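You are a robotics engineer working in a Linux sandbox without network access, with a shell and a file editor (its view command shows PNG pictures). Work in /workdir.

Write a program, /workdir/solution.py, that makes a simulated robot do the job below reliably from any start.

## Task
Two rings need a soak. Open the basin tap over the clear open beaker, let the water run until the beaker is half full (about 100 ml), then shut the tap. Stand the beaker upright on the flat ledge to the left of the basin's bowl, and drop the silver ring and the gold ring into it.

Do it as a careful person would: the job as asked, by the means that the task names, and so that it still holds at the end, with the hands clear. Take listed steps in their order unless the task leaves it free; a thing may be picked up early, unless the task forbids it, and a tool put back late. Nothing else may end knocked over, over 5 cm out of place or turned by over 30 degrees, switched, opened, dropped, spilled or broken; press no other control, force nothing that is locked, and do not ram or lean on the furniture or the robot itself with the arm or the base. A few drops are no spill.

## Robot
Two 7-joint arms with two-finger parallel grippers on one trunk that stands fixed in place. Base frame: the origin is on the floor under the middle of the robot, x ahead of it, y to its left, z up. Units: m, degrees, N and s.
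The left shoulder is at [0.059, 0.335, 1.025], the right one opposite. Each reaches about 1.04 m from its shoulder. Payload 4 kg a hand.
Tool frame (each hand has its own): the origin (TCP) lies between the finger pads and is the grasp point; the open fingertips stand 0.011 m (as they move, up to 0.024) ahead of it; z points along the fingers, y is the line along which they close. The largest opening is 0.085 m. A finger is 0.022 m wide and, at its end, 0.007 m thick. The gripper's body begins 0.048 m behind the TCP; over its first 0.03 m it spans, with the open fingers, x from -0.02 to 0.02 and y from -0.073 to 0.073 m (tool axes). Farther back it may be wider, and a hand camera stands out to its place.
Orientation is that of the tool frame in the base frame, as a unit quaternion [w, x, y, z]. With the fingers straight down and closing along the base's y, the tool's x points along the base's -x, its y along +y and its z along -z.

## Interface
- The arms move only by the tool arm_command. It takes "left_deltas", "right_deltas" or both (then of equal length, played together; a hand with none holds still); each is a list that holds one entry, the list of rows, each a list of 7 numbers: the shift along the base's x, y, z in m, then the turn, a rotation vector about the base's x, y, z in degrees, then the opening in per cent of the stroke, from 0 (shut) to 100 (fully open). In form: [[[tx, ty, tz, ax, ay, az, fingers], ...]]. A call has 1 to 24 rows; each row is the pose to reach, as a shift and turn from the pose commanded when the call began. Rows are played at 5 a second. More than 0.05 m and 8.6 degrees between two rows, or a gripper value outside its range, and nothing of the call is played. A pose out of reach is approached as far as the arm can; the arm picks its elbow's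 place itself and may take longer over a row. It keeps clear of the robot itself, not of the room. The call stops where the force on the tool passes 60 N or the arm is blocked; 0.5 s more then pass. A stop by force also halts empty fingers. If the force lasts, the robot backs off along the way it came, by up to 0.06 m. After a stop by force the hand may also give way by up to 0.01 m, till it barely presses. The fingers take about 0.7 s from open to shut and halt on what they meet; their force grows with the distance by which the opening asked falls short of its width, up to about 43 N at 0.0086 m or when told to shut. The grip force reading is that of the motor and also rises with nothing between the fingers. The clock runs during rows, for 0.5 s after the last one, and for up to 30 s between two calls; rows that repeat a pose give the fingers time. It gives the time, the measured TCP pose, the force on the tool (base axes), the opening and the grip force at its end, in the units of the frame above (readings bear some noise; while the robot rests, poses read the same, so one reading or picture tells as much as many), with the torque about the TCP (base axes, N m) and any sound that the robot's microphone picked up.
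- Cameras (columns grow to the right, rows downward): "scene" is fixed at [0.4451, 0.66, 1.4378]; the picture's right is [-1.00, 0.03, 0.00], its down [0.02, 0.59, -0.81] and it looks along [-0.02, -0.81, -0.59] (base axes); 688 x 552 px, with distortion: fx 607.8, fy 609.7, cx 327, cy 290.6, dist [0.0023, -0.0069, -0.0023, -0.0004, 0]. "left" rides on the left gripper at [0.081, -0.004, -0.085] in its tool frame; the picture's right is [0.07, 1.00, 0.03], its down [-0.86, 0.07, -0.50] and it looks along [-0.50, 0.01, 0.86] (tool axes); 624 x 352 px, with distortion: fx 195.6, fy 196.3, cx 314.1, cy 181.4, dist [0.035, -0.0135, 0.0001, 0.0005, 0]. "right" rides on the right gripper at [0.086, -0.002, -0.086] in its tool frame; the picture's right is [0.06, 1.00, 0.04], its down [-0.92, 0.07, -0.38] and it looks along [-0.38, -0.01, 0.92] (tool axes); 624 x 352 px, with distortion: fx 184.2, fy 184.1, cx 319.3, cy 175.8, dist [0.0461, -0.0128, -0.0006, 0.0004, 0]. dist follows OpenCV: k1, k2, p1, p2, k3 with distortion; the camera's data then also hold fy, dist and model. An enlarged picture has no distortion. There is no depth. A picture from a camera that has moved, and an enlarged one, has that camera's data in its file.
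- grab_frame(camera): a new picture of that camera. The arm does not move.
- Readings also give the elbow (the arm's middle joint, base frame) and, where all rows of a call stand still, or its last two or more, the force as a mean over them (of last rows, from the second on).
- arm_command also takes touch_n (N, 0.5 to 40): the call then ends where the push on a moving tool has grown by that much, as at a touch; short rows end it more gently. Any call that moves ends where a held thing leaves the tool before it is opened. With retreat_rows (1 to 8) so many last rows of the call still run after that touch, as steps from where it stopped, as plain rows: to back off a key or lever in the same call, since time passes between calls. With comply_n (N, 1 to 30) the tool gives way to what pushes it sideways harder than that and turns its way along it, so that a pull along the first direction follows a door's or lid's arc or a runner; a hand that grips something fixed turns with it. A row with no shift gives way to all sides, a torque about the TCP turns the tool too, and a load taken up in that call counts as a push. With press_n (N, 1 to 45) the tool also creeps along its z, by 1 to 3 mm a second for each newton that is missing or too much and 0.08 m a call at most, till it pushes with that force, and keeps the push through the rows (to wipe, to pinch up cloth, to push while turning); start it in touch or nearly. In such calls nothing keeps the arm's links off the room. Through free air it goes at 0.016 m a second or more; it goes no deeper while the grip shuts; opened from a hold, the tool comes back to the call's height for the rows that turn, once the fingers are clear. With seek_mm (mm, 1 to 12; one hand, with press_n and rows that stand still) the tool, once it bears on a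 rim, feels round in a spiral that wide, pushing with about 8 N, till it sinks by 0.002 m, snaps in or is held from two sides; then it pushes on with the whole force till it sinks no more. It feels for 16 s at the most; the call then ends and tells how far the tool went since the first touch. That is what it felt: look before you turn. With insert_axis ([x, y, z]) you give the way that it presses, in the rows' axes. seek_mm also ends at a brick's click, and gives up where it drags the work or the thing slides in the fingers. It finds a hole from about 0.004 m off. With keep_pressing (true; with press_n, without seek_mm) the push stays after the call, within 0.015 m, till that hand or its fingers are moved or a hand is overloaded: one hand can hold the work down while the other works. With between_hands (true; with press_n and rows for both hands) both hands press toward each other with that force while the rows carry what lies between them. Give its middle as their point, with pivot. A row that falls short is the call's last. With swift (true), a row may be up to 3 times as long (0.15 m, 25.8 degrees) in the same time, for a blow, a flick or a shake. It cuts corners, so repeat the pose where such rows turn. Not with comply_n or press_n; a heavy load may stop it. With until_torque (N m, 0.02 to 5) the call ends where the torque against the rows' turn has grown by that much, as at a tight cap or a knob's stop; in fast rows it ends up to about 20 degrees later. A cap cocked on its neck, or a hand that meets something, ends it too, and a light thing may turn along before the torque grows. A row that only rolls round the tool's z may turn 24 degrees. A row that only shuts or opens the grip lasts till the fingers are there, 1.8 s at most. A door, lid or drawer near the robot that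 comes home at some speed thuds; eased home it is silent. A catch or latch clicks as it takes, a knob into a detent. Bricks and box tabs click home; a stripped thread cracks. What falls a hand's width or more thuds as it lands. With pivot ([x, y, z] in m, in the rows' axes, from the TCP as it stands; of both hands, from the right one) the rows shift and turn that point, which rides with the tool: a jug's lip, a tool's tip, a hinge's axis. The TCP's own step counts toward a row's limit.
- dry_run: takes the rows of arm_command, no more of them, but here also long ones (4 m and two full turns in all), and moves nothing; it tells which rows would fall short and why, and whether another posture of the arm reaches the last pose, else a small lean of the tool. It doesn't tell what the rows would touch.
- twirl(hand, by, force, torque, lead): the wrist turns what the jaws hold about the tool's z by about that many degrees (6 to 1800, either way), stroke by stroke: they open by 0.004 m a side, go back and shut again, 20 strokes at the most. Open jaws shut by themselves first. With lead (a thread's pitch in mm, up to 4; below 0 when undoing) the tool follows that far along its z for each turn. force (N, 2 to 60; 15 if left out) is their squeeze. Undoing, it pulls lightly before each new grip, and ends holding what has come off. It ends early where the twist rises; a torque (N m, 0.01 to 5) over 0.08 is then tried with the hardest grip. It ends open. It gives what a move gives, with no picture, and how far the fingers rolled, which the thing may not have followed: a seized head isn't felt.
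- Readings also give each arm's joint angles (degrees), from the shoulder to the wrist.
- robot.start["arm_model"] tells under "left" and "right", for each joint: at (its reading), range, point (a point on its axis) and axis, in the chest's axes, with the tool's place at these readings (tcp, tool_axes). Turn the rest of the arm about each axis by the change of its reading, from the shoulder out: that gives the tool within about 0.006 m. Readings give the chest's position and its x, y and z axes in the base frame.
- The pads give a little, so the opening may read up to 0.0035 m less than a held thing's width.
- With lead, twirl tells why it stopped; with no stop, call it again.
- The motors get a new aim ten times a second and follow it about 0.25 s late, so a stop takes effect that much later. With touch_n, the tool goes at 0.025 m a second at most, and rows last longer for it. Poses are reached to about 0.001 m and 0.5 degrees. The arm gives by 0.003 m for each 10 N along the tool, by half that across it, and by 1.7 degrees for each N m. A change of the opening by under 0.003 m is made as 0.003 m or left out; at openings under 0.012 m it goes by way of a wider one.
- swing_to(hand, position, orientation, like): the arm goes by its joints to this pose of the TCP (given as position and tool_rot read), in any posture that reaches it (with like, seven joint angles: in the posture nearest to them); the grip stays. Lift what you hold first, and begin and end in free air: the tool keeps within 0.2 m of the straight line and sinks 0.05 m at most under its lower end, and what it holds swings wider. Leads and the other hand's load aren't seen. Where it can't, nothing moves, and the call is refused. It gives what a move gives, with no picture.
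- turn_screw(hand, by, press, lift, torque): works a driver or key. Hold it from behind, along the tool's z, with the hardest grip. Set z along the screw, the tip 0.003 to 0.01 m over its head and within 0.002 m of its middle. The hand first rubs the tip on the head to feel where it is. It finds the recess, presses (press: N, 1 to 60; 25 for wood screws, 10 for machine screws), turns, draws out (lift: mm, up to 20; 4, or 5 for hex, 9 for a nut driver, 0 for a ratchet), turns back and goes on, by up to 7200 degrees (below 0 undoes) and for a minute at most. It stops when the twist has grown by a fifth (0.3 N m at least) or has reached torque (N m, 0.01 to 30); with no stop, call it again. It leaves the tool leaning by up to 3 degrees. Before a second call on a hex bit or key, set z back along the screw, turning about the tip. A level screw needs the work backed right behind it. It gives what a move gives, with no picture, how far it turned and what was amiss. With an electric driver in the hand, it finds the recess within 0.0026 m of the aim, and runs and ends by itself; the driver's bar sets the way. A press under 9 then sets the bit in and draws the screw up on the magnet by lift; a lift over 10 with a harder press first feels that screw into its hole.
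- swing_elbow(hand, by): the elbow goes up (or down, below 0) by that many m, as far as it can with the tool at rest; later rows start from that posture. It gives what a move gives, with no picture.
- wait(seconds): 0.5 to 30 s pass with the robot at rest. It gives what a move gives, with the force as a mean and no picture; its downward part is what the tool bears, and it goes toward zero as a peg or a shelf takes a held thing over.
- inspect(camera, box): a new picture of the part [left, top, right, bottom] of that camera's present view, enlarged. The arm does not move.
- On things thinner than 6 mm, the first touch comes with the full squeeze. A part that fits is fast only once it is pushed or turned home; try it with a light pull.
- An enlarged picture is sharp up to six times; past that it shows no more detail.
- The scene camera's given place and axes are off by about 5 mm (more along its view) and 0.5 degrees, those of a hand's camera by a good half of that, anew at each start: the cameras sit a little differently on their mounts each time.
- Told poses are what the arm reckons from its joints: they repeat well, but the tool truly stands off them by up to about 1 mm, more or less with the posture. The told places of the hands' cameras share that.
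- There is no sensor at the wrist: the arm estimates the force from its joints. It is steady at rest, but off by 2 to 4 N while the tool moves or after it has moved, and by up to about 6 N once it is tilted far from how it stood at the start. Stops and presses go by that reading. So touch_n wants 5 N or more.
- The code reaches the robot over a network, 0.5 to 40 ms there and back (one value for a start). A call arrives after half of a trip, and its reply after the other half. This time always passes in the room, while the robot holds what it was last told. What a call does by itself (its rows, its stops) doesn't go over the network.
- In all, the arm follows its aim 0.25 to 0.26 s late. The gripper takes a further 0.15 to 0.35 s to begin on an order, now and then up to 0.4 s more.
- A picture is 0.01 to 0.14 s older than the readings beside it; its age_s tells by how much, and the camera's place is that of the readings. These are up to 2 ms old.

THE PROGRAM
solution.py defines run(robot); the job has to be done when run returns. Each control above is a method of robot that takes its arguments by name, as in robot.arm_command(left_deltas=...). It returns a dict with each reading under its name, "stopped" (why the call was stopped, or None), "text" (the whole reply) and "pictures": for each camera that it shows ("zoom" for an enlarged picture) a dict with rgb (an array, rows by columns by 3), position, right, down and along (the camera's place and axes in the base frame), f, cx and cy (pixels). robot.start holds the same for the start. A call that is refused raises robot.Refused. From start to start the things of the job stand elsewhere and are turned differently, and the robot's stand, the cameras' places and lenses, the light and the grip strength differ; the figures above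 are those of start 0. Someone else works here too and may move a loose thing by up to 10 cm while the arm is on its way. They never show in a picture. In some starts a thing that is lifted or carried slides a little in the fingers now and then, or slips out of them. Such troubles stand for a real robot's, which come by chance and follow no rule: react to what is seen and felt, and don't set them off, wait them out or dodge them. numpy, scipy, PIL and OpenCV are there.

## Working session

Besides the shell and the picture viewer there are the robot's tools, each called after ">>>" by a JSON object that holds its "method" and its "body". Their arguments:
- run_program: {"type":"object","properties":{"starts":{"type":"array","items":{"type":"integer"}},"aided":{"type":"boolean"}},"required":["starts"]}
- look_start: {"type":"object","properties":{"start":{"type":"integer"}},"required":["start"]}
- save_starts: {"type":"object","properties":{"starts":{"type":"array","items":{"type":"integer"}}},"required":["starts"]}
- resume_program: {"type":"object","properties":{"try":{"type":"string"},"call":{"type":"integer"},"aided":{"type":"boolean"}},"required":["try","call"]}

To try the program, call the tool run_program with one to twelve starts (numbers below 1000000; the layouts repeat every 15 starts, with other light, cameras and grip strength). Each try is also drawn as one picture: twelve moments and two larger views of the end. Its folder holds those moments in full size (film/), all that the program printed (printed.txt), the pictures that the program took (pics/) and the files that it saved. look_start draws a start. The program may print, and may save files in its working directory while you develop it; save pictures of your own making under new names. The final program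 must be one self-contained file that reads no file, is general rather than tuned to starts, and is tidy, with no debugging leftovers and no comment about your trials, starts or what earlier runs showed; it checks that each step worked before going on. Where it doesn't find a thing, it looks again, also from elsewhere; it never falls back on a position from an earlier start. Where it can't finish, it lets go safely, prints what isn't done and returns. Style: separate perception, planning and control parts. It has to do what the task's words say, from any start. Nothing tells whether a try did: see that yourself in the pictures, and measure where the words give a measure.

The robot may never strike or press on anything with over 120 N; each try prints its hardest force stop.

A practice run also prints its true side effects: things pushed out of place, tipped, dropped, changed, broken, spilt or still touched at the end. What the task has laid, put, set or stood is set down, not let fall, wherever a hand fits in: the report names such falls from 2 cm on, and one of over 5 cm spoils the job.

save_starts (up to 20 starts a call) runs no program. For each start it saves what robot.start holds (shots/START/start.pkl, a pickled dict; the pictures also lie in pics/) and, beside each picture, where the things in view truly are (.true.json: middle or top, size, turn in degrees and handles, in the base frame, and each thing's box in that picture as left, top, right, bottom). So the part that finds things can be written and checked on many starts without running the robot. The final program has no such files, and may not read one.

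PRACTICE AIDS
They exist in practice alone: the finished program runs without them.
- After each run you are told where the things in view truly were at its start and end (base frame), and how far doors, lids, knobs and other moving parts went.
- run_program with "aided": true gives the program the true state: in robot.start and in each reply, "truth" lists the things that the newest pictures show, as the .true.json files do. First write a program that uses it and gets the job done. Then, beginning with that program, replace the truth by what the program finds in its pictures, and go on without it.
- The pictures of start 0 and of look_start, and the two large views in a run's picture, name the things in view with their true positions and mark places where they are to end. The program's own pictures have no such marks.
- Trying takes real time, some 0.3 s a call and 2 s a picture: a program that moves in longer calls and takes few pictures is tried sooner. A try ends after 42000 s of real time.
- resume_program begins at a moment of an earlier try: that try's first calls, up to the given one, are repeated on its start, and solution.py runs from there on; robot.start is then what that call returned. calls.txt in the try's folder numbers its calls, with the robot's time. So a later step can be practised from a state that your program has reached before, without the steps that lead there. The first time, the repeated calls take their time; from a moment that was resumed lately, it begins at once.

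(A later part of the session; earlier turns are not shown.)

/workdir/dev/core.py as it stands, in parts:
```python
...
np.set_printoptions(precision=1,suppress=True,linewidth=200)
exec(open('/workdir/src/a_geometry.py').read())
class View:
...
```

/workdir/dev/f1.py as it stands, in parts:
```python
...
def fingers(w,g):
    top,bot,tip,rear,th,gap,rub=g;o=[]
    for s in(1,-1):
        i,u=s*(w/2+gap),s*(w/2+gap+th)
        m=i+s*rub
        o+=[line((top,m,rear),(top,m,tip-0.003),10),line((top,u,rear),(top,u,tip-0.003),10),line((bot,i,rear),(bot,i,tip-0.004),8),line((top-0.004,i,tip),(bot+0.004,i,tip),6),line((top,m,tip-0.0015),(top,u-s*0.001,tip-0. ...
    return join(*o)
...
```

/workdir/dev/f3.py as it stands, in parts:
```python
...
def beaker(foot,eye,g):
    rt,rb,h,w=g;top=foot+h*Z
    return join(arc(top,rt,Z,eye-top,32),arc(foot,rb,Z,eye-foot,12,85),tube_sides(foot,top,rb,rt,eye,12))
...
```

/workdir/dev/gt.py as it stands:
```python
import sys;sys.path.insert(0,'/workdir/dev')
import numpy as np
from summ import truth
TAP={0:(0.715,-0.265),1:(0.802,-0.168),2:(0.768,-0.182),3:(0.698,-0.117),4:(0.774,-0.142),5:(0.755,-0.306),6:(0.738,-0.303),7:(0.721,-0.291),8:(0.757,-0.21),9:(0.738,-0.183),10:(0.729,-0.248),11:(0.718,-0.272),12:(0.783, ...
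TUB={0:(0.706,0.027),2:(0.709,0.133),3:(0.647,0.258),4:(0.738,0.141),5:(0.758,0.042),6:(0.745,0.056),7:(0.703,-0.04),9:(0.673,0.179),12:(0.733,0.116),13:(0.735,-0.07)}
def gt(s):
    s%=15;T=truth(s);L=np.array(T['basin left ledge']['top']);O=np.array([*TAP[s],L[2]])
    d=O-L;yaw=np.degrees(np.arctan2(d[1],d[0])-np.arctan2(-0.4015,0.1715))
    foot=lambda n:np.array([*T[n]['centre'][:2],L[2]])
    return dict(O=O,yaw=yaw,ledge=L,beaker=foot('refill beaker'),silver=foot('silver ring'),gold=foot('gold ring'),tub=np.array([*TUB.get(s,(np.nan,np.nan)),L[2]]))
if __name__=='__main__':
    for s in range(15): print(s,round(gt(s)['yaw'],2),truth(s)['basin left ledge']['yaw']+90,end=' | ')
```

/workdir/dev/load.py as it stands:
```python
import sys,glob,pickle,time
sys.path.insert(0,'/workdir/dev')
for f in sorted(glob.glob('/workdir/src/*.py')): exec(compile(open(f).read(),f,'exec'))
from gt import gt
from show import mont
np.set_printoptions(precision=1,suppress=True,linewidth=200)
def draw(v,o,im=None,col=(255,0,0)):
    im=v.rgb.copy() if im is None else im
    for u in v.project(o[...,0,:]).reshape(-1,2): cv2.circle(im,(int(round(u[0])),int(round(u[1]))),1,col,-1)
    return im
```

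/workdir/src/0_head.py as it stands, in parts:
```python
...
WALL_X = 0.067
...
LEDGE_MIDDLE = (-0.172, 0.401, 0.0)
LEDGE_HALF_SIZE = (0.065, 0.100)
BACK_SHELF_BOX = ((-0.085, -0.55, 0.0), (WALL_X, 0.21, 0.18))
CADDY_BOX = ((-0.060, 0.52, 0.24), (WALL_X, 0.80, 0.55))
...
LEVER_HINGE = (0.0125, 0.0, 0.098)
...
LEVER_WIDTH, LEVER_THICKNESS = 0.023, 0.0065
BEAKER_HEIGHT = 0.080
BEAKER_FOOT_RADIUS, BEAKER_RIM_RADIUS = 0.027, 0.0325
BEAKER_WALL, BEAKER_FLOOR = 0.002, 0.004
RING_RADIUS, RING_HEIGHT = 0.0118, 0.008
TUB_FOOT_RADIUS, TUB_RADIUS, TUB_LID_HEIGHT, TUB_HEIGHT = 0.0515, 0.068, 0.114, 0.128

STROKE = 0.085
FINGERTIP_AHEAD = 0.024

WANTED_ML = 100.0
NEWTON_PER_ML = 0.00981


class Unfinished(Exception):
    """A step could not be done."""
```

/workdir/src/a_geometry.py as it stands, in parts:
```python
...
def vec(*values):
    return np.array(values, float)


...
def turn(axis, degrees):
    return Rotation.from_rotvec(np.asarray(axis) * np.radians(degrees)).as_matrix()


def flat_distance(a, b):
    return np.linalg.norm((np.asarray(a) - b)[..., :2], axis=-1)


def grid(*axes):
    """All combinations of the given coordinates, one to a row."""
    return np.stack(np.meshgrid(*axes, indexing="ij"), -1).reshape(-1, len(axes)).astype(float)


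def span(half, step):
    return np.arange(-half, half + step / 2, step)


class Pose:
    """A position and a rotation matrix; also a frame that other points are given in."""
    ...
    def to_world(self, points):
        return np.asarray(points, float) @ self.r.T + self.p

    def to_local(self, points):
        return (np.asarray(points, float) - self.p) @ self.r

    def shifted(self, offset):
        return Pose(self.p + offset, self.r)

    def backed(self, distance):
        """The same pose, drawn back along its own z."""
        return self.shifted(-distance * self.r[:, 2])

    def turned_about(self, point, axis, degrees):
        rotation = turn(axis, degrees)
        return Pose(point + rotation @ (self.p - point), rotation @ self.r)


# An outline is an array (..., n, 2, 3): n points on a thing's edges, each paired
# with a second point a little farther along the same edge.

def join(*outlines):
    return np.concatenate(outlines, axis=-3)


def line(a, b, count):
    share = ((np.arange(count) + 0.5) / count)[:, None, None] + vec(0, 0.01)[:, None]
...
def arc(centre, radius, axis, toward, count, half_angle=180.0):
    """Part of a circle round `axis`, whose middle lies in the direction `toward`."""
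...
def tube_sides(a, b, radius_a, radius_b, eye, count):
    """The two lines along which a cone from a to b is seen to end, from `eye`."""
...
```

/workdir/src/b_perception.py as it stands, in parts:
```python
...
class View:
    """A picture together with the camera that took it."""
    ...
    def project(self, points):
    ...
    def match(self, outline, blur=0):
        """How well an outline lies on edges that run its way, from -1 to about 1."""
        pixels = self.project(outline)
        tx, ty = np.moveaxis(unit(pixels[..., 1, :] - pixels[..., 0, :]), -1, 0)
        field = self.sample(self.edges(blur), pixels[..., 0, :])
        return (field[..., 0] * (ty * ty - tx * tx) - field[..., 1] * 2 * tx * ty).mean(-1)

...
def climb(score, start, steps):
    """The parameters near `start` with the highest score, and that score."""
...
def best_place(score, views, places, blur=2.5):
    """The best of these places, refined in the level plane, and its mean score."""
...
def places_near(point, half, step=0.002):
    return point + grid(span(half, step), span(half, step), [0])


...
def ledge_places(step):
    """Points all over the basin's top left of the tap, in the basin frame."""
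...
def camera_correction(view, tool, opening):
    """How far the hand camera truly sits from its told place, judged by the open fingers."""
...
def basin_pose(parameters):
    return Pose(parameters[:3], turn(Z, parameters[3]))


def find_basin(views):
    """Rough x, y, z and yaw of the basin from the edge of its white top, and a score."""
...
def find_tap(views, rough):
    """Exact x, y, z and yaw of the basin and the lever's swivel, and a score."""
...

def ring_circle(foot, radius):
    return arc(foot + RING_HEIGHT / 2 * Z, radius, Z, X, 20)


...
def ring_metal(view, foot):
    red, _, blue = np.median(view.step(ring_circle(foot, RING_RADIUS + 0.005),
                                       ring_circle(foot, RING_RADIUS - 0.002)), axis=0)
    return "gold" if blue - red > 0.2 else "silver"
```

```bash
cd /workdir && python - <<'E'
import re
s=open('src/0_head.py').read()
s=s.replace('''BEAKER_FOOT_RADIUS, BEAKER_RIM_RADIUS = 0.027, 0.0325
BEAKER_WALL, BEAKER_FLOOR = 0.002, 0.004
''','''BEAKER_FOOT_RADIUS, BEAKER_RIM_RADIUS = 0.0263, 0.0325
BEAKER_WALL, BEAKER_FLOOR = 0.0023, 0.0104
BEAKER_ML_PER_METRE = 2670.0
''')
s=s[:s.index('STROKE = 0.085')]+'''STROKE = 0.085
WRIST_BEHIND = 0.31
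WRIST_REACH = (0.285, 0.700)
SHOULDER_FROM_CHEST = {"left": (0.059, 0.335, 0.0), "right": (0.059, -0.335, 0.0)}

WANTED_ML, ML_TOLERANCE = 100.0, 10.0
NEWTON_PER_ML = 0.00981


class Unfinished(Exception):
    """A step could not be done."""


class Slipped(Unfinished):
    """What a hand held has left its fingers."""


'''
open('src/0_head.py','w').write(s)

s=open('src/a_geometry.py').read()
s=s.replace('''        return Pose(point + rotation @ (self.p - point), rotation @ self.r)
''','''        return Pose(point + rotation @ (self.p - point), rotation @ self.r)

    def way_to(self, goal):
        """The shift and the rotation vector, in degrees, that lead to `goal`."""
        return goal.p - self.p, Rotation.from_matrix(goal.r @ self.r.T).as_rotvec(degrees=True)

    def poses_to(self, goal, count):
        shift, twist = self.way_to(goal)
        return [Pose(self.p + share * shift, turn(twist, share) @ self.r)
                for share in np.linspace(0, 1, count)]
''')
open('src/a_geometry.py','w').write(s)

s=open('src/b_perception.py').read()
s=s.replace('''def ring_circle(''','''def find_held_beaker(view, tool, foot, axis):
    """Foot and axis of the beaker, which may have slid or swung in the fingers, and a score."""
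    def score(parameters, blur, shifts=0.0):
        up = turn(tool.r[:, 1], parameters[3]) @ axis
        top = parameters[:3] + shifts
        base = top - BEAKER_HEIGHT * up
        outline = join(arc(top, BEAKER_RIM_RADIUS, up, view.eye - top, 40),
                       arc(top, BEAKER_RIM_RADIUS - BEAKER_WALL, up, view.eye - top, 24, 90),
                       arc(base, BEAKER_FOOT_RADIUS, up, view.eye - base, 16, 60),
                       tube_sides(base, top, BEAKER_FOOT_RADIUS, BEAKER_RIM_RADIUS - 0.001,
                                  view.eye, 12))
        return view.match(outline, blur)

    rim = foot + BEAKER_HEIGHT * axis
    shifts = grid(span(0.016, 0.001), span(0.002, 0.001), span(0.016, 0.001)) @ tool.r.T
    rim = rim + shifts[score(vec(*rim, 0), 2.5, shifts).argmax()]
    best = max((vec(*rim, swing) for swing in span(20, 1)), key=lambda p: score(p, 2.5))
    for blur in (2.5, 1):
        best, value = climb(lambda p: score(p, blur), best, [0.001, 0.001, 0.001, 1.0])
    axis = turn(tool.r[:, 1], best[3]) @ axis
    return best[:3] - BEAKER_HEIGHT * axis, axis, value


def water_seen(view, foot, axis):
    """Millilitres in the beaker, by the bluish edge of the surface; None if there is none."""
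    heights = np.arange(BEAKER_FLOOR, BEAKER_HEIGHT, 0.00025)
    radii = np.interp(heights, [0, BEAKER_HEIGHT], [BEAKER_FOOT_RADIUS, BEAKER_RIM_RADIUS])
    inner, outer = [arc(foot + heights[:, None] * axis, radii[:, None, None, None] - inset,
                        Z, foot - view.eye, 60, 115)
                    for inset in (BEAKER_WALL + 0.0008, BEAKER_WALL - 0.0008)]
    step = view.step(inner, outer)
    bluer = np.clip(step[..., 1:].mean(-1) - step[..., 0], -0.15, 0.15).mean(-1)
    if bluer.max() < 0.035:
        return None
    return (heights[bluer.argmax()] - BEAKER_FLOOR) * BEAKER_ML_PER_METRE


def ring_circle(''')
open('src/b_perception.py','w').write(s)
E
cat > src/c_planning.py <<'E'
# ---------------------------------------------------------------- planning

BODIES = {"tub": (TUB_RADIUS, TUB_HEIGHT), "beaker": (BEAKER_RIM_RADIUS, BEAKER_HEIGHT),
          "silver": (RING_RADIUS, RING_HEIGHT), "gold": (RING_RADIUS, RING_HEIGHT)}

# Stations of the hands in the basin frame: position, heading and tilt.
LEFT_ENTRY = ((-0.22, 0.38, 0.24), 0, 25)
LEFT_REST = ((-0.26, 0.42, 0.32), 0, 25)
LEFT_LEDGE_LOOKOUTS = [((-0.23, 0.38, 0.19), 0, 20), ((-0.20, 0.46, 0.19), -50, 10),
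                       ((-0.24, 0.26, 0.19), 40, 10)]
RIGHT_ENTRY = ((-0.24, 0.02, 0.26), 50, 60)
RIGHT_TAP_LOOKOUTS = [((-0.15, -0.11, 0.09), 50, 70), ((-0.16, 0.0, 0.14), 25, 62),
                      ((-0.18, -0.05, 0.10), 35, 70), ((-0.18, 0.06, 0.15), 15, 60)]
RIGHT_LEDGE_LOOKOUTS = [((-0.24, 0.12, 0.12), 60, 65), ((-0.28, 0.22, 0.14), 50, 60),
                        ((-0.22, 0.14, 0.16), 80, 60)]
LEFT_POSTURE = (10, 20, 0, 80, 0, 55, -10)
RIGHT_POSTURE = (-10, 20, -8, 125, 55, -45, -20)

# The beaker's way from the ledge to the spout: its foot and the hand's heading.
CARRY_HEIGHT = 0.018
CARRY_LANE_X = -0.20
WAY_TO_SPOUT = [((CARRY_LANE_X, 0.10, CARRY_HEIGHT), 60), ((-0.19, 0.0, -0.05), 58),
                ((-0.112, 0.0, -0.05), 48)]

BEAKER_GRIP_HEIGHT, BEAKER_GRIP_TILT = 0.052, 70.0
LEVER_GRIP = (-0.070, 0.0, 0.109)
ROOMY = 0.02


def hand_rotation(heading, tilt):
    """Fingers that lean from straight down toward `heading`, with the camera on that side."""
    return turn(Z, heading) @ turn(Y, -tilt) @ np.diag([1.0, -1.0, -1.0])


def fingertips_ahead(opening):
    return np.interp(opening, [0.023, 0.040, 0.060, STROKE], [0.0243, 0.0227, 0.019, 0.011])


def hand_spheres(opening):
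    """Spheres (x, y, z, radius in the tool frame) that cover fingers, camera and wrist."""
    half, tip = opening / 2, fingertips_ahead(opening)
    spheres = [(0, 0, -0.090, 0.040), (-0.010, 0, -0.135, 0.056), (0.020, 0, -0.185, 0.070),
               (0, 0, -0.250, 0.050), (0, 0, -WRIST_BEHIND, 0.060), (0.088, 0, -0.100, 0.036)]
    for side in (1, -1):
        spheres += [(0.006, side * (half + 0.004), tip - 0.005, 0.006),
                    (-0.006, side * (half + 0.004), tip - 0.005, 0.006),
                    (0, side * (half + 0.005), tip - 0.026, 0.012),
                    (0, side * (half + 0.011), tip - 0.050, 0.018),
                    (0, side * (half / 4 + 0.041), -0.064, 0.022)]
    return np.array(spheres)


class Scene:
    """What is known of the room: the basin, and the feet of the things on it."""

    def __init__(self, basin, chest):
        self.things = {}
        self.shoulders = {side: vec(*chest) + offset for side, offset in SHOULDER_FROM_CHEST.items()}
        self.set_basin(vec(*basin, 0))

    def set_basin(self, parameters):
        self.parameters = parameters
        self.basin, self.yaw, self.swivel = basin_pose(parameters), parameters[3], parameters[4]

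    def ledge(self, step):
        return self.basin.to_world(ledge_places(step))

    def overreach(self, side, pose):
        """By how much the wrist would be too near to the shoulder or too far from it."""
        distance = np.linalg.norm(pose.backed(WRIST_BEHIND).p - self.shoulders[side])
        return max(WRIST_REACH[0] - distance, distance - WRIST_REACH[1], 0.0)

    def station(self, side, position, heading, tilt):
        """A pose given in the basin frame, turned a little if the arm needs that."""
        poses = [Pose(self.basin.to_world(position), hand_rotation(self.yaw + heading + extra, tilt))
                 for extra in range(0, 30, 5)]
        return min(poses, key=lambda pose: self.overreach(side, pose))

    def clearance(self, poses, opening, ignore):
        """The least distance between a hand at these poses and what stands on the basin."""
        spheres = hand_spheres(opening)
        centres = np.array([pose.to_world(spheres[:, :3]) for pose in poses])
        local = self.basin.to_local(centres)
        gaps = [WALL_X - local[..., 0]]
        gaps += [np.linalg.norm(local - np.clip(local, *box), axis=-1)
                 for box in (BACK_SHELF_BOX, CADDY_BOX)]
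        for name, foot in self.things.items():
            if name != ignore:
                radius, height = BODIES[name]
                gaps.append(np.hypot(np.maximum(flat_distance(centres, foot) - radius, 0),
                                     np.maximum(local[..., 2] - height, 0)))
        return (np.array(gaps) - spheres[:, 3]).min()

    def merit(self, side, poses, opening, ignore):
        return (min(self.clearance(poses, opening, ignore), ROOMY)
                - max(self.overreach(side, pose) for pose in poses))


class BeakerGrip:
    """How the beaker sits in the hand: its foot and its axis in the tool frame."""

    def __init__(self, tool, foot, axis=Z):
        self.foot, self.axis = tool.to_local(foot), axis @ tool.r

    @classmethod
    def planned(cls):
        tool = Pose((-0.002, 0, BEAKER_GRIP_HEIGHT), hand_rotation(0, BEAKER_GRIP_TILT))
        return cls(tool, np.zeros(3))

    def beaker_at(self, tool):
        return tool.to_world(self.foot), tool.r @ self.axis

    def tool_for(self, foot, heading):
        """The pose in which the hand has the beaker upright on `foot`."""
        tilt = np.degrees(np.arctan2(self.axis[0], -self.axis[2]))
        rotation = hand_rotation(heading, np.clip(tilt, 45, 78))
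        return Pose(foot - rotation @ self.foot, rotation)


def way_to_spout(scene, grip, foot, heading):
    """Poses that lift the beaker off `foot` and take it, low over the top, under the spout."""
    x, y, _ = scene.basin.to_local(foot)
    lane = scene.basin.to_world((min(x, CARRY_LANE_X), y - 0.04, CARRY_HEIGHT))
    way = [grip.tool_for(foot + CARRY_HEIGHT * Z, heading), grip.tool_for(lane, heading)]
    for place, wanted in WAY_TO_SPOUT:
        poses = [grip.tool_for(scene.basin.to_world(place), scene.yaw + wanted + extra)
                 for extra in (0, 5, 10, 15)]
        way.append(min(poses, key=lambda pose: scene.overreach("right", pose)))
    return way


def way_to_beaker(grasp):
    """Poses that bring the open hand from above the rim to either side of the beaker."""
    return [grasp.backed(0.075).shifted(0.045 * Z), grasp.backed(0.045), grasp]


def plan_beaker_heading(scene, foot):
    """The best heading for the right hand at a beaker standing on `foot`, and its merit."""
    grip = BeakerGrip.planned()

    def merit(heading):
        high, near, grasp = way_to_beaker(grip.tool_for(foot, heading))
        lifted, lane, over_bowl = way_to_spout(scene, grip, foot, heading)[:3]
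        coming = scene.merit("right", [high] + near.poses_to(grasp, 3), STROKE, "beaker")
        going = scene.merit("right", lifted.poses_to(lane, 3) + lane.poses_to(over_bowl, 5),
                            2 * BEAKER_RIM_RADIUS, "beaker")
        return min(coming, going) - 5e-5 * abs(heading - scene.yaw - 55)

    options = [(heading, merit(heading)) for heading in scene.yaw + np.arange(15, 100, 10)]
    return max(options, key=lambda option: option[1])


def plan_ring_grasp(scene, metal, opening):
    """The pose with the open fingertips on the top at either side of the ring, and its merit."""
    def option(heading, lean):
        rotation = hand_rotation(scene.yaw + heading, lean)
        tips = scene.things[metal] + 0.011 * abs(np.sin(np.radians(lean))) * Z
        grasp = Pose(tips, rotation).backed(fingertips_ahead(opening))
        column = [grasp.shifted(height * Z) for height in (0, 0.04, 0.09)]
        cost = 4e-5 * abs(heading) + 5e-4 * abs(lean)
        return grasp, scene.merit("left", column, opening, metal) - cost

    options = [option(heading, lean) for heading in span(135, 15) for lean in (0, 15, -15)]
    return max(options, key=lambda option: option[1])


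def plan_beaker_place(scene):
    """A foot well within the ledge that leaves both hands room, and the heading for it."""
    offsets = grid(span(LEDGE_HALF_SIZE[0] - 0.025, 0.01), span(LEDGE_HALF_SIZE[1] - 0.02, 0.01), [0])
    feet = scene.basin.to_world(offsets + LEDGE_MIDDLE)
    overhang = np.maximum(np.abs(offsets[:, :2]) + BEAKER_RIM_RADIUS - LEDGE_HALF_SIZE, 0).max(1)
    room = np.full(len(feet), 0.05)
    for name, foot in scene.things.items():
        if name != "beaker":
            room = np.minimum(room, flat_distance(feet, foot) - BODIES[name][0] - BEAKER_RIM_RADIUS)
    merits = room - 1.2 * overhang - 0.05 * np.linalg.norm(offsets, axis=1)
    options = []
    for i in np.argsort(-merits)[:8]:
        heading, merit = plan_beaker_heading(scene, feet[i])
        options.append((merits[i] + 2 * merit, feet[i], heading))
    return max(options, key=lambda option: option[0])[1:]


def plan_lever_grasp(scene):
    """The pose for pinching the lever by its sides, its hinge, and the axis that lifts it."""
    lever = Pose(scene.basin.p, turn(Z, scene.yaw + scene.swivel))
    poses = [Pose(lever.to_world(LEVER_GRIP), hand_rotation(scene.yaw + scene.swivel, tilt))
             for tilt in (40, 45, 50)]
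    grasp = min(poses, key=lambda pose: scene.overreach("left", pose)).backed(0.008)
    return grasp, lever.to_world(LEVER_HINGE), lever.r[:, 1]


def plan_ring_release(hand, beaker):
    """Fingers straight down with their tips over the beaker's mouth, and just inside it."""
    heading = np.degrees(np.arctan2(hand.r[1, 0], hand.r[0, 0]))
    at_rim = Pose(beaker + BEAKER_HEIGHT * Z, hand_rotation(heading, 0))
    at_rim = at_rim.backed(fingertips_ahead(2 * RING_RADIUS))
    return at_rim.shifted(0.015 * Z), at_rim.shifted(-0.014 * Z)


E
cat > src/d_control.py <<'E'
# ----------------------------------------------------------------- control

BRISK, STEADY, SLOW, CREEPING = 0.20, 0.08, 0.025, 0.006
ROW_SECONDS, MOST_ROWS = 0.2, 24


class Hand:
    """One arm with its gripper and its camera."""

    def __init__(self, robot, side):
        self.robot, self.side = robot, side
        self.opening, self.holding = STROKE, False
        self._read(robot.start)
        self._first_pose, self._first_view = self.pose, View(robot.start["pictures"][side])
        self.camera_correction = np.zeros(3)

    def _read(self, reply):
        w, x, y, z = reply[f"{self.side}_tool_rot"]
        rotation = Rotation.from_quat([x, y, z, w]).as_matrix()
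        self.pose = Pose(reply[f"{self.side}_position"], rotation)
        self.width, self.time = reply[f"{self.side}_gripper_width"], reply["time_s"]
        if self.holding and not self._fingers_held_apart():
            self.holding = False
            raise Slipped(f"the {self.side} hand lost its hold")
        return reply

    def _fingers_held_apart(self):
        return self.width > self.opening + 0.0018

    def _play(self, rows, **options):
        """Play rows of shift and twist; False if the robot stopped on the way."""
        played = np.zeros(6)
        for first in range(0, len(rows), MOST_ROWS):
            part = rows[first:first + MOST_ROWS]
            deltas = [(row - played).tolist() + [100 * self.opening / STROKE] for row in part]
            reply = self.robot.arm_command(**{f"{self.side}_deltas": [deltas]}, **options)
            if self._read(reply)["stopped"]:
                return False
            played = part[-1]
        return True

    def _rows_to(self, goal, speed, eased):
        shift, twist = self.pose.way_to(goal)
        turn_rate = min(40.0, 300 * speed)
        seconds = max(np.linalg.norm(shift) / speed, np.linalg.norm(twist) / turn_rate)
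        count = 1 + int(seconds / ROW_SECONDS * (np.pi / 2 if eased else 1))
        shares = np.arange(1, count + 1) / count
        if eased:
            shares = (1 - np.cos(np.pi * shares)) / 2
        return shares[:, None] * np.concatenate([shift, twist])

    def _is_at(self, goal):
        shift, twist = self.pose.way_to(goal)
        return np.linalg.norm(shift) < 0.005 and np.linalg.norm(twist) < 3

    def move(self, goal, speed=BRISK):
        """Go straight to a pose through free air."""
        if not self._play(self._rows_to(goal, speed, eased=True)):
            self.wait(0.5)
            raise Unfinished(f"the {self.side} hand was stopped on its way")
        if not self._is_at(goal):
            self._play(self._rows_to(goal, SLOW, eased=False), touch_n=10)
        if not self._is_at(goal):
            raise Unfinished(f"the {self.side} hand cannot get to where it is needed")

    def feel(self, goal, speed=SLOW, force=7):
        """Go slowly toward a pose; True if the hand touched something on the way."""
        return not self._play(self._rows_to(goal, speed, eased=False), touch_n=force)

    def swing(self, goal, posture):
        """Go to a pose by the joints, so as to arrive in a known posture."""
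        x, y, z, w = Rotation.from_matrix(goal.r).as_quat().tolist()
        for rise in (0.0, 0.05, 0.10):
            try:
                self._read(self.robot.swing_to(hand=self.side, orientation=[w, x, y, z],
                                               position=(goal.p + rise * Z).tolist(),
                                               like=list(posture)))
                break
            except self.robot.Refused:
                self.move(self.pose.shifted(0.04 * Z))
        if not self._is_at(goal):
            self.move(goal)

    def turn_about(self, point, axis, degrees, speed=SLOW):
        """Turn about a hinge, on from the pose last commanded."""
        goal = self.pose.turned_about(point, axis, degrees)
        self._play(self._rows_to(goal, speed, eased=False))

    def open(self, opening):
        self.opening, self.holding = float(opening), False
        self._play(np.zeros((3, 6)))

    def grip(self, opening, widest):
        """Close to `opening`; True if something no wider than `widest` holds the fingers apart."""
        self.open(opening)
        self.holding = self._fingers_held_apart() and self.width < widest
        return self.holding

    def wait(self, seconds):
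        """Rest; returns the mean force on the tool."""
        return vec(*self._read(self.robot.wait(seconds=seconds))[f"{self.side}_mean force"])

    def look(self):
        reply = self._read(self.robot.grab_frame(camera=self.side))
        return View(reply["pictures"][self.side], self.pose.r @ self.camera_correction)

    def look_at(self, point, radius):
        """An enlarged view of what lies within `radius` of a point."""
        camera = self._first_view
        point = self._first_pose.to_world(self.pose.to_local(point))
        half = radius * camera.focal[0] / max((point - camera.eye) @ camera.axes[2], 0.03)
        centre = np.clip(camera.project(point), 0, camera.size)
        box = np.clip([centre - half, centre + half], 0, camera.size).astype(int)
        reply = self._read(self.robot.inspect(camera=self.side, box=box.ravel().tolist()))
        return View(reply["pictures"]["zoom"], self.pose.r @ self.camera_correction)

    def calibrate_camera(self):
        view = self.look_at(self.pose.p, 0.035)
        correction, score = camera_correction(view, self.pose, self.width)
        if score > 0.4:
            self.camera_correction += correction


E
cat > src/e_job.py <<'E'
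# ----------------------------------------------------------------- the job

TRIES = 5
BASIN_SEEN, TAP_SEEN, TUB_SEEN, BEAKER_SEEN, HELD_SEEN, RING_SEEN = 0.7, 0.3, 0.6, 0.55, 0.25, 1.05
BEAKER_SQUEEZE, RING_SQUEEZE, LEVER_SQUEEZE = 0.055, 0.016, 0.0
RING_OPENING, RING_RELEASE_OPENING, LEVER_OPENING = 0.042, 0.029, 0.048
FIRST_LIFT, MOST_LIFT, SHUT_LIFT = 3.5, 12.0, -2.5
LEAST_FLOW, SHUTTING_SECONDS = 2.5, 0.9


class Job:
    def __init__(self, robot):
        self.robot = robot
        self.left, self.right = Hand(robot, "left"), Hand(robot, "right")
        self.scene = None
        self.tap_views = []
        self.grip = None
        self.lever_lift = 0.0
        self.water = 0.0

    # Finding things

    def survey(self):
        self.locate_basin()
        self.left.swing(self.scene.station("left", *LEFT_ENTRY), LEFT_POSTURE)
        self.right.swing(self.scene.station("right", *RIGHT_ENTRY), RIGHT_POSTURE)
        self.go(self.left, LEFT_LEDGE_LOOKOUTS[0])
        for hand in (self.left, self.right):
            hand.open(STROKE)
            hand.calibrate_camera()
        self.locate_tap()
        self.go(self.right, RIGHT_LEDGE_LOOKOUTS[0])
        self.locate_tub()
        self.go(self.left, LEFT_REST)

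    def go(self, hand, station):
        hand.move(self.scene.station(hand.side, *station))

    def locate_basin(self):
        views = [View(picture) for picture in self.robot.start["pictures"].values()]
        for _ in range(3):
            basin, score = find_basin(views)
            if score > BASIN_SEEN:
                self.scene = Scene(basin, self.robot.start["chest position"])
                return
            for hand in (self.left, self.right):
                hand.move(hand.pose.shifted(vec(0.03, 0, 0.04)))
            views = [self.left.look(), self.right.look(),
                     View(self.robot.grab_frame(camera="scene")["pictures"]["scene"])]
        raise Unfinished("the basin was not found")

    def look_at_tap(self, hand):
        self.tap_views.append(hand.look_at(self.scene.basin.to_world((-0.05, 0, 0.06)), 0.085))

    def fit_tap(self):
        parameters, score = find_tap(self.tap_views, self.scene.parameters)
        if score > TAP_SEEN:
            self.scene.set_basin(parameters)
        return score > TAP_SEEN

    def locate_tap(self):
        for lookout in RIGHT_TAP_LOOKOUTS:
            self.go(self.right, lookout)
            self.look_at_tap(self.right)
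            if len(self.tap_views) > 1 and self.fit_tap():
                return
        raise Unfinished("the tap was not found")

    def locate_tub(self):
        views = [self.left.look(), self.right.look()]
        foot, score = best_place(tub_score, views, self.scene.ledge(0.008))
        if score > TUB_SEEN:
            self.scene.things["tub"] = foot

    def locate_beaker(self):
        for lookout in RIGHT_LEDGE_LOOKOUTS:
            self.go(self.right, lookout)
            view = self.right.look_at(self.scene.basin.to_world((-0.17, 0.35, 0.03)), 0.12)
            foot, score = best_place(beaker_score, [view], self.scene.ledge(0.003))
            if score > BEAKER_SEEN:
                self.scene.things["beaker"] = foot
                return foot
        raise Unfinished("the beaker was not found standing on the ledge")

    def note_rings(self):
        """Note the rings that the left camera sees on the ledge; returns their metals."""
        view = self.left.look_at(self.scene.basin.to_world((-0.16, 0.39, 0)), 0.15)
        places, found = self.scene.ledge(0.002), {}
        if "beaker" in self.scene.things:
            places = places[flat_distance(places, self.scene.things["beaker"]) > BEAKER_RIM_RADIUS]
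        for _ in range(2):
            foot, score = best_place(ring_score, [view], places)
            if score > RING_SEEN:
                found.setdefault(ring_metal(view, foot), foot)
            places = places[flat_distance(places, foot) > 1.6 * RING_RADIUS]
        self.scene.things.update(found)
        return list(found)

    def locate_ring(self, metal):
        for lookout in LEFT_LEDGE_LOOKOUTS:
            self.go(self.left, lookout)
            if metal in self.note_rings():
                return
        raise Unfinished(f"the {metal} ring was not found on the ledge")

    def still_there(self, hand, name, score, enough):
        """Look closely at a thing: how far it is from its noted place, or None if it is gone."""
        noted, (radius, height) = self.scene.things[name], BODIES[name]
        view = hand.look_at(noted + height / 2 * Z, radius + 0.045)
        foot, value = best_place(score, [view], places_near(noted, 0.015, 0.001))
        if value < enough:
            return None
        self.scene.things[name] = foot
        return foot - noted

    def close_in(self, hand, name, way, score, enough):
        """Follow a thing by eye along `way`; the corrected last pose, or None if it is gone."""
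        drift = np.zeros(3)
        for pose, speed in zip(way[:-1], (BRISK, STEADY)):
            hand.move(pose.shifted(drift), speed)
            shift = self.still_there(hand, name, score, enough)
            if shift is None:
                return None
            drift += shift
        if np.linalg.norm(shift) > 0.002:
            hand.move(way[-2].shifted(drift), STEADY)
        return way[-1].shifted(drift)

    # The beaker

    def take_beaker(self):
        """Grip the standing beaker; returns its foot and the hand's heading."""
        for _ in range(TRIES):
            foot = self.locate_beaker()
            heading, _ = plan_beaker_heading(self.scene, foot)
            way = way_to_beaker(BeakerGrip.planned().tool_for(foot, heading))
            grasp = self.close_in(self.right, "beaker", way, beaker_score, BEAKER_SEEN)
            if grasp is not None and not self.right.feel(grasp):
                if self.right.grip(BEAKER_SQUEEZE, 2 * BEAKER_RIM_RADIUS + 0.003):
                    foot = self.scene.things.pop("beaker")
                    self.grip = BeakerGrip(self.right.pose, foot)
                    return foot, heading
                self.right.open(STROKE)
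            self.right.move(way[0], STEADY)
        raise Unfinished("the beaker could not be gripped")

    def check_beaker(self):
        """See how the beaker sits in the hand; returns the water seen in it, or None."""
        tool = self.right.pose
        view = self.right.look_at(tool.p, 0.058)
        foot, axis, score = find_held_beaker(view, tool, *self.grip.beaker_at(tool))
        if score > HELD_SEEN:
            self.grip = BeakerGrip(tool, foot, axis)
        return water_seen(view, *self.grip.beaker_at(tool))

    def bring_beaker_to_spout(self):
        foot, heading = self.take_beaker()
        for leg in range(len(WAY_TO_SPOUT) + 2):
            self.right.move(way_to_spout(self.scene, self.grip, foot, heading)[leg], STEADY)
            self.water = self.check_beaker() or 0.0

    def stand_beaker(self):
        self.note_rings()
        foot, heading = plan_beaker_place(self.scene)
        for pose in way_to_spout(self.scene, self.grip, foot, heading)[-2::-1]:
            self.right.move(pose, STEADY)
        self.check_beaker()
        standing = self.grip.tool_for(foot, heading)
        self.right.move(standing.shifted(0.006 * Z), SLOW)
        if not self.right.feel(standing.shifted(-0.010 * Z), CREEPING, force=6):
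            raise Unfinished("the beaker did not meet the ledge")
        self.right.open(STROKE)
        self.scene.things["beaker"] = foot
        for pose in way_to_beaker(self.right.pose)[-2::-1]:
            self.right.move(pose, STEADY)
        self.locate_beaker()

    # The tap

    def pinch_lever(self):
        for _ in range(TRIES):
            self.left.move(plan_lever_grasp(self.scene)[0].backed(0.10))
            self.look_at_tap(self.left)
            self.fit_tap()
            grasp = plan_lever_grasp(self.scene)[0]
            self.left.open(LEVER_OPENING)
            self.left.move(grasp.backed(0.035), STEADY)
            if not self.left.feel(grasp) and self.left.grip(LEVER_SQUEEZE, LEVER_WIDTH + 0.005):
                self.lever_lift = 0.0
                return
            self.left.open(LEVER_OPENING)
        raise Unfinished("the tap's lever could not be gripped")

    def set_lever(self, lift):
        _, hinge, axis = plan_lever_grasp(self.scene)
        self.left.turn_about(hinge, axis, lift - self.lever_lift)
        self.lever_lift = lift

    def let_water_run(self):
        """Keep a thin stream running until the beaker is about to be half full."""
        self.set_lever(FIRST_LIFT)
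        readings, load = [], None
        while True:
            last_load, load = load, -self.right.wait(0.5)[2]
            seen = self.check_beaker()
            if seen is not None:
                self.water = seen
            elif last_load is not None:
                self.water += (load - last_load) / NEWTON_PER_ML
            readings = readings[-4:] + [(self.right.time, self.water)]
            flow = np.polyfit(*zip(*readings), 1)[0] if len(readings) > 2 else LEAST_FLOW
            if self.water + flow * SHUTTING_SECONDS >= WANTED_ML:
                return
            if len(readings) > 3 and flow < LEAST_FLOW:
                if self.lever_lift >= MOST_LIFT:
                    raise Unfinished("no water arrives in the beaker")
                self.set_lever(self.lever_lift + 1)
                readings, load = [], None

    def shut_tap(self):
        """Press the lever home, and harder if the water still rises."""
        for extra in (0, 1.5, 3):
            self.set_lever(SHUT_LIFT - extra)
            self.right.wait(1)
            before = self.check_beaker() or self.water
            self.right.wait(4)
            self.water = self.check_beaker() or self.water
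            if self.water - before < 3:
                return
        raise Unfinished("the tap still runs")

    def fill_beaker(self):
        self.pinch_lever()
        for _ in range(TRIES):
            if self.water > WANTED_ML - ML_TOLERANCE:
                break
            try:
                self.let_water_run()
            finally:
                self.shut_tap()
        self.left.open(LEVER_OPENING)
        self.left.move(self.left.pose.backed(0.10), STEADY)
        self.left.open(STROKE)
        self.go(self.left, LEFT_REST)

    # The rings

    def take_ring(self, metal):
        for _ in range(TRIES):
            self.locate_ring(metal)
            grasp, _ = plan_ring_grasp(self.scene, metal, RING_OPENING)
            way = [grasp.shifted(height * Z) for height in (0.14, 0.03, 0)]
            self.left.open(RING_OPENING)
            grasp = self.close_in(self.left, metal, way, ring_score, RING_SEEN)
            if grasp is not None:
                self.left.move(grasp.shifted(0.012 * Z), STEADY)
                self.left.feel(grasp.shifted(-0.006 * Z), CREEPING, force=6)
                if self.left.pose.p[2] < grasp.p[2] + RING_HEIGHT / 2:
                    self.left.move(self.left.pose.shifted(0.003 * Z), SLOW)
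                    if self.left.grip(RING_SQUEEZE, 2 * RING_RADIUS + 0.004):
                        return
                    self.left.open(RING_OPENING)
            self.left.move(way[0])
            self.left.open(STROKE)
        raise Unfinished(f"the {metal} ring could not be gripped")

    def drop_ring(self, metal):
        self.take_ring(metal)
        del self.scene.things[metal]
        above, _ = plan_ring_release(self.left.pose, self.scene.things["beaker"])
        self.left.move(self.left.pose.shifted((above.p[2] - self.left.pose.p[2]) * Z), STEADY)
        self.still_there(self.right, "beaker", beaker_score, BEAKER_SEEN)
        above, inside = plan_ring_release(self.left.pose, self.scene.things["beaker"])
        self.left.move(above, STEADY)
        self.still_there(self.left, "beaker", beaker_score, BEAKER_SEEN)
        self.left.feel(inside)
        self.left.open(RING_RELEASE_OPENING)
        self.left.move(above.shifted(0.06 * Z), STEADY)
        self.left.open(STROKE)
        self.left.look_at(self.scene.things["beaker"] + 0.03 * Z, 0.06)
        self.right.look_at(self.scene.things["beaker"] + 0.03 * Z, 0.06)


def run(robot):
    job = Job(robot)
    job.survey()
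    job.bring_beaker_to_spout()
    job.fill_beaker()
    job.stand_beaker()
    job.drop_ring("silver")
    job.drop_ring("gold")
    job.go(job.left, LEFT_REST)
E
cat > dev/harness.py <<'E'


# ---- practice harness
import pickle as _pk, traceback as _tb, sys as _sys, time as _time
np.set_printoptions(precision=4, suppress=True, linewidth=200)
_LOG, _PICS, _STATE = [], [], {}
def _log(*a): _LOG.append(' '.join(str(x) for x in a))
def _where():
    f = _sys._getframe(2); n = []
    while f:
        if isinstance(f.f_locals.get('self'), Job): n.append(f.f_code.co_name); _STATE['job'] = f.f_locals['self']
        f = f.f_back
    return '/'.join(n[::-1])
class _Spy:
    def __init__(s, r): s._r = r; s.start = r.start; s.Refused = r.Refused
    def __getattr__(s, name):
        fn = getattr(s._r, name)
        def call(**k):
            w = _where()
            try: r = fn(**k)
            except s.Refused as e:
                _log('REFUSED', name, w, e); raise
            h = k.get('hand') or k.get('camera') or ('left' if 'left_deltas' in k else 'right')
            if h == 'scene': h = 'left'
            extra = [l for l in r['text'].split('\n') if l and not l.startswith(('left_', 'right_', 'chest', 'time'))]
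            if name in ('inspect', 'grab_frame'):
                p = dict(list(r['pictures'].values())[0]); q = list(r[h + '_tool_rot'])
                p['tool'] = (np.array(r[h + '_position']), Rotation.from_quat(q[1:] + q[:1]).as_matrix()); p['width'] = r[h + '_gripper_width']; p['truth'] = r.get('truth'); p['time'] = r['time_s']
                j = _STATE['job']; p['corr'] = p['tool'][1] @ getattr(j, h).camera_correction
                if j.scene: p['things'] = dict(j.scene.things); p['basin'] = j.scene.parameters
                if j.grip: p['grip'] = (j.grip.foot, j.grip.axis)
                _log(r['time_s'], w, 'PIC', len(_PICS), h); _PICS.append((h[0] + ' ' + w, p))
            else:
                _log(r['time_s'], w, name[:4], h, r[h + '_position'], 'F', r.get(h + '_mean force') or r[h + '_ft_force'], 'w', r[h + '_gripper_width'], r[h + '_grasp_force'],
                     np.round(r[h + '_joint angles']).astype(int), ('LF', r['left_mean force']) if name == 'wait' else '', r['stopped'] or '', extra or '')
            return r
        return call
def _spy(name, fmt):
    fn = globals()[name]
    def wrapped(*a, **k):
        t = _time.process_time(); r = fn(*a, **k); _log('   >', name, fmt(a, r), 'cpu %.2f' % (_time.process_time() - t)); return r
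    globals()[name] = wrapped
_r3 = lambda r: [np.round(x, 4) if not isinstance(x, Pose) else (np.round(x.p, 4), np.round(x.r[:, 0], 2)) for x in r] if isinstance(r, tuple) else r
_s3 = lambda a, r: ' '.join(map(str, _r3(r))) if isinstance(r, tuple) else r
_spy('best_place', lambda a, r: a[0].__name__ + ' ' + _s3(a, r))
for _n in ('find_basin', 'find_tap', 'camera_correction', 'find_held_beaker', 'water_seen', 'ring_metal', 'plan_beaker_place', 'plan_ring_grasp', 'rings_in_beaker'):
    if _n in globals(): _spy(_n, _s3)
_real_run = run
def run(robot):
    try: _real_run(_Spy(robot))
    except Exception: print(_tb.format_exc()[-700:])
    finally:
        _pk.dump(_PICS, open('pics.pkl', 'wb')); open('log.txt', 'w').write('\n'.join(_LOG) + '\n')
        print('water', round(_STATE['job'].water, 1), 'pics', len(_PICS))
E
cat > dev/build.sh <<'E'
cd /workdir; cat src/*.py > solution.py; [ "$1" = final ] || cat dev/harness.py >> solution.py; python -m py_compile solution.py && wc -l solution.py
E
tail -c 200 src/b_perception.py | cat -A | tail -4; sh dev/build.sh
cat > dev/t4.py <<'E'
exec(open('/workdir/dev/load.py').read())
for s in range(15):
    g=gt(s);sc=Scene([*g['O'],g['yaw']],[0,0,1.025]);sc.set_basin(vec(*g['O'],g['yaw'],-24))
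    for k in('tub','silver','gold'):
        if not np.isnan(g[k]).any(): sc.things[k]=g[k]
    t=time.time()
    h,m=plan_beaker_heading(sc,g['beaker']);f,h2=plan_beaker_place(sc);sc.things['beaker']=f
    o=[]
    for k in('silver','gold'):
        p,mm=plan_ring_grasp(sc,k,0.042);o+=[k,(sc.basin.to_local(g[k])-LEDGE_MIDDLE)[:2]*1000,round(np.degrees(np.arctan2(p.r[1,0],p.r[0,0]))),round(np.degrees(np.arcsin(p.r[2,0]))),round(mm*1000)];del sc.things[k]
    lv=plan_lever_grasp(sc)[0]
    print(s,'tub' in sc.things,round(h),round(m*1000),'place',(sc.basin.to_local(f)-LEDGE_MIDDLE)[:2]*1000,round(h2),*o,'lever',round(np.degrees(np.arccos(-lv.r[2,2]))),sc.overreach('left',lv.backed(.1)),round(time.time()-t,1))
E
python dev/t4.py
```

```text
                                       ring_circle(foot, RING_RADIUS - 0.002)), axis=0)$
    return "gold" if blue - red > 0.2 else "silver"$
$
$
1114 solution.py
0 True 51 20 place [-10. -70.] 51 silver [-51.8  64.8] -4 0 20 gold [-5.4 27.7] 41 0 18 lever 40 0.0 0.1
1 False 61 20 place [ 20. -30.] 61 silver [-31.7  52.1] -9 0 19 gold [53.6 71.8] -69 0 11 lever 40 0.0 0.1
2 True 22 18 place [  0. -70.] 62 silver [-54.1  12.1] -8 0 18 gold [55.3 83.5] -23 15 10 lever 40 0.0 0.1
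3 True 50 20 place [-30. -50.] 60 silver [-25.6  77.8] 5 0 20 gold [48.4 10.5] 125 -15 -3 lever 40 0.0 0.1
4 True 29 18 place [-10. -10.] 59 silver [-15.1 104. ] -26 0 19 gold [75.7 35.1] -11 0 19 lever 40 0.0 0.1
5 True 50 20 place [ 0. -0.] 50 silver [-70.5  67.1] -5 0 19 gold [55.  79.1] 115 -15 5 lever 45 0.0 0.1
6 True 51 20 place [  0. -10.] 51 silver [-70.6  53.2] -4 0 18 gold [ 6.2 86. ] 56 0 18 lever 40 0.0 0.1
7 True 62 20 place [ 20. -50.] 52 silver [-72.4 -24.1] 27 0 16 gold [-21.6  33.9] 87 0 16 lever 40 0.0 0.1
8 False 55 20 place [ 0. -0.] 55 silver [-53.3  81.3] -15 0 15 gold [ -8.2 107.3] -30 0 19 lever 40 0.0 0.1
9 True 61 20 place [-20. -40.] 61 silver [-40.   93.3] 6 0 20 gold [ 8.6 50.7] 66 0 18 lever 40 0.0 0.1
10 False 51 20 place [  0. -10.] 51 silver [-15.6  84.3] 56 0 18 gold [ 46.3 103.1] -49 15 11 lever 40 0.0 0.1
11 False 49 20 place [ 0. -0.] 49 silver [ -1.1 110.9] -36 0 19 gold [47.4 82.1] -81 0 9 lever 40 0.0 0.1
12 True 59 20 place [-10. -10.] 59 silver [-67.5  66.9] 94 0 16 gold [72.9 41. ] -101 0 15 lever 40 0.0 0.1
13 True 49 20 place [30. 20.] 49 silver [-40.4 -12.8] -6 15 12 gold [ 3.8 98.7] 84 0 16 lever 45 0.0 0.1
14 False 61 20 place [  0. -40.] 61 silver [-28.   60.2] -24 0 19 gold [27.1 58.7] -54 0 18 lever 40 0.0 0.1
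```

```bash
cd /workdir && python - <<'E'
s=open('src/c_planning.py').read()
a=s.index('def plan_beaker_place');b=s.index('def plan_lever_grasp')
s=s[:a]+'''def plan_beaker_place(scene):
    """A foot well within the ledge that leaves both hands room, and the heading for it."""
    def option(offset):
        foot = scene.basin.to_world(offset + LEDGE_MIDDLE)
        gaps = [flat_distance(foot, other) - BODIES[name][0] - BEAKER_RIM_RADIUS
                for name, other in scene.things.items() if name != "beaker"]
        overhang = max(0, *(np.abs(offset[:2]) + BEAKER_RIM_RADIUS - LEDGE_HALF_SIZE))
        heading, merit = plan_beaker_heading(scene, foot)
        later = copy.copy(scene)
        later.things = {**scene.things, "beaker": foot}
        merit += sum(plan_ring_grasp(later, metal)[1] for metal in METALS if metal in scene.things)
        merit += 2 * min(gaps + [ROOMY]) - overhang - 0.04 * np.linalg.norm(offset)
        return merit, foot, heading

    offsets = grid(span(0.045, 0.015), span(0.08, 0.02), [0])
    return max(map(option, offsets), key=lambda best: best[0])[1:]


'''+s[b:]
s=s.replace('def plan_ring_grasp(scene, metal, opening):','def plan_ring_grasp(scene, metal):').replace('backed(fingertips_ahead(opening))','backed(fingertips_ahead(RING_OPENING))').replace('column, opening, metal)','column, RING_OPENING, metal)')
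s=s.replace('''LEVER_GRIP = (-0.070, 0.0, 0.109)
''','''LEVER_GRIP = (-0.070, 0.0, 0.109)
RING_OPENING, RING_RELEASE_OPENING, LEVER_OPENING = 0.042, 0.029, 0.048
''').replace('BODIES = {','METALS = ("silver", "gold")\nBODIES = {').replace('(0, 0.04, 0.09)','(0, 0.04, 0.09, 0.14)')
open('src/c_planning.py','w').write(s)
s=open('src/e_job.py').read()
s=s.replace('RING_OPENING, RING_RELEASE_OPENING, LEVER_OPENING = 0.042, 0.029, 0.048\n','').replace('metal, RING_OPENING)','metal)')
open('src/e_job.py','w').write(s)
E
sed -i 's/sc,k,0.042/sc,k/' dev/t4.py; python dev/t4.py; sh dev/build.sh
```

```text
1116 solution.pyTraceback (most recent call last):
  File "/workdir/dev/t4.py", line 7, in <module>
    h,m=plan_beaker_heading(sc,g['beaker']);f,h2=plan_beaker_place(sc);sc.things['beaker']=f
                                                 ~~~~~~~~~~~~~~~~~^^^^
  File "/workdir/src/c_planning.py", line 184, in plan_beaker_place
    return max(map(option, offsets), key=lambda best: best[0])[1:]
           ~~~^^^^^^^^^^^^^^^^^^^^^^^^^^^^^^^^^^^^^^^^^^^^^^^^
  File "/workdir/src/c_planning.py", line 177, in option
    later = copy.copy(scene)
            ^^^^
NameError: name 'copy' is not defined. Did you forget to import 'copy'?
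```

>>> {"method": "run_program", "body": {"starts": [0], "aided": true}}

```text
start 0: the program ran to its end; ended at 26 s after 5 calls; force stops 0; side effects: none; picture: runs/007_start0/film.png
truly, at the start (base frame, m): refill beaker middle [0.551, 0.053, 0.867], turned 6.0 degrees; basin left ledge top [0.569, 0.147, 0.827], turned -94.0 degrees; silver ring middle [0.521, 0.214, 0.831], turned -87.0 degrees; gold ring middle [0.565, 0.174, 0.831], turned -87.0 degrees; basin tap middle [0.685, -0.249, 0.932], turned to -0.0 degrees (shut 0.0, open 28.0); black tub lid middle [0.706, 0.027, 0.943], turned -94.0 degrees; basin tap heat control middle [0.715, -0.265, 0.913], turned to -24.0 degrees (shut -45.0, open 45.0); tooth mug middle [0.73, -0.159, 0.88], turned -111.0 degrees; hanging caddy middle [0.77, 0.389, 1.21], turned -94.0 degrees; ribbed black tub middle [0.706, 0.027, 0.881], turned -94.0 degrees; soap dispenser pump middle [0.649, -0.463, 0.989], slid to -0.0 (shut 0.0, open 0.013)
truly, at the end (base frame, m): refill beaker middle [0.551, 0.053, 0.867], turned 6.0 degrees; basin left ledge top [0.569, 0.147, 0.827], turned -94.0 degrees; silver ring middle [0.521, 0.214, 0.831], turned -87.0 degrees; gold ring middle [0.565, 0.174, 0.831], turned -87.0 degrees; black tub lid middle [0.706, 0.027, 0.943], turned -94.0 degrees; basin tap middle [0.685, -0.249, 0.932], turned to -0.0 degrees (shut 0.0, open 28.0); ribbed black tub middle [0.706, 0.027, 0.881], turned -94.0 degrees; basin tap heat control middle [0.715, -0.265, 0.913], turned to -24.0 degrees (shut -45.0, open 45.0); soap dispenser pump middle [0.649, -0.463, 0.989], slid to -0.0 (shut 0.0, open 0.013); tooth mug middle [0.73, -0.159, 0.88], turned -111.0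 degrees; basin plug middle [0.698, -0.322, 0.838], turned -51.0 degrees; soap dispenser middle [0.648, -0.475, 0.898], turned 175.0 degrees; hanging caddy middle [0.77, 0.389, 1.21], turned -94.0 degrees; cotton bud jar lid middle [0.654, -0.586, 0.923], turned -94.0 degrees; cotton bud middle [0.639, -0.576, 0.874], turned -94.0 degrees; cotton bud middle [0.636, -0.588, 0.874], turned -94.0 degrees
truly, parts that move: basin tap turns from 0 (shut) to 28 (open) degrees: -0 at the start, -0 to -0 on the way, -0 at the end; basin tap heat control turns from -45 (shut) to 45 (open) degrees: -24 at the start, -24 to -24 on the way, -24 at the end; soap dispenser pump slides from 0 (shut) to 13 (open) mm: -0 at the start, -0 to -0 on the way, -0 at the end
File "solution.py", line 1056, in run
    job.survey()
    ~~~~~~~~~~^^
  File "solution.py", line 800, in survey
    hand.calibrate_camera()
    ~~~~~~~~~~~~~~~~~~~~~^^
  File "solution.py", line 766, in calibrate_camera
    view = self.look_at(self.pose.p, 0.035)
  File "solution.py", line 762, in look_at
    reply = self._read(self.robot.inspect(camera=self.side, box=box.ravel().tolist()))
                       ~~~~~~~~~~~~~~~~~~^^^^^^^^^^^^^^^^^^^^^^^^^^^^^^^^^^^^^^^^^^^^
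  File "solution.py", line 1089, in call
    p = dict(list(r['pictures'].values())[0]); q = list(r[h + '_tool_rot'])
                                                        ~^^^^^^^^^^^^^^^^^
KeyError: 'left_tool_rot'

water 0.0 pics 0
```

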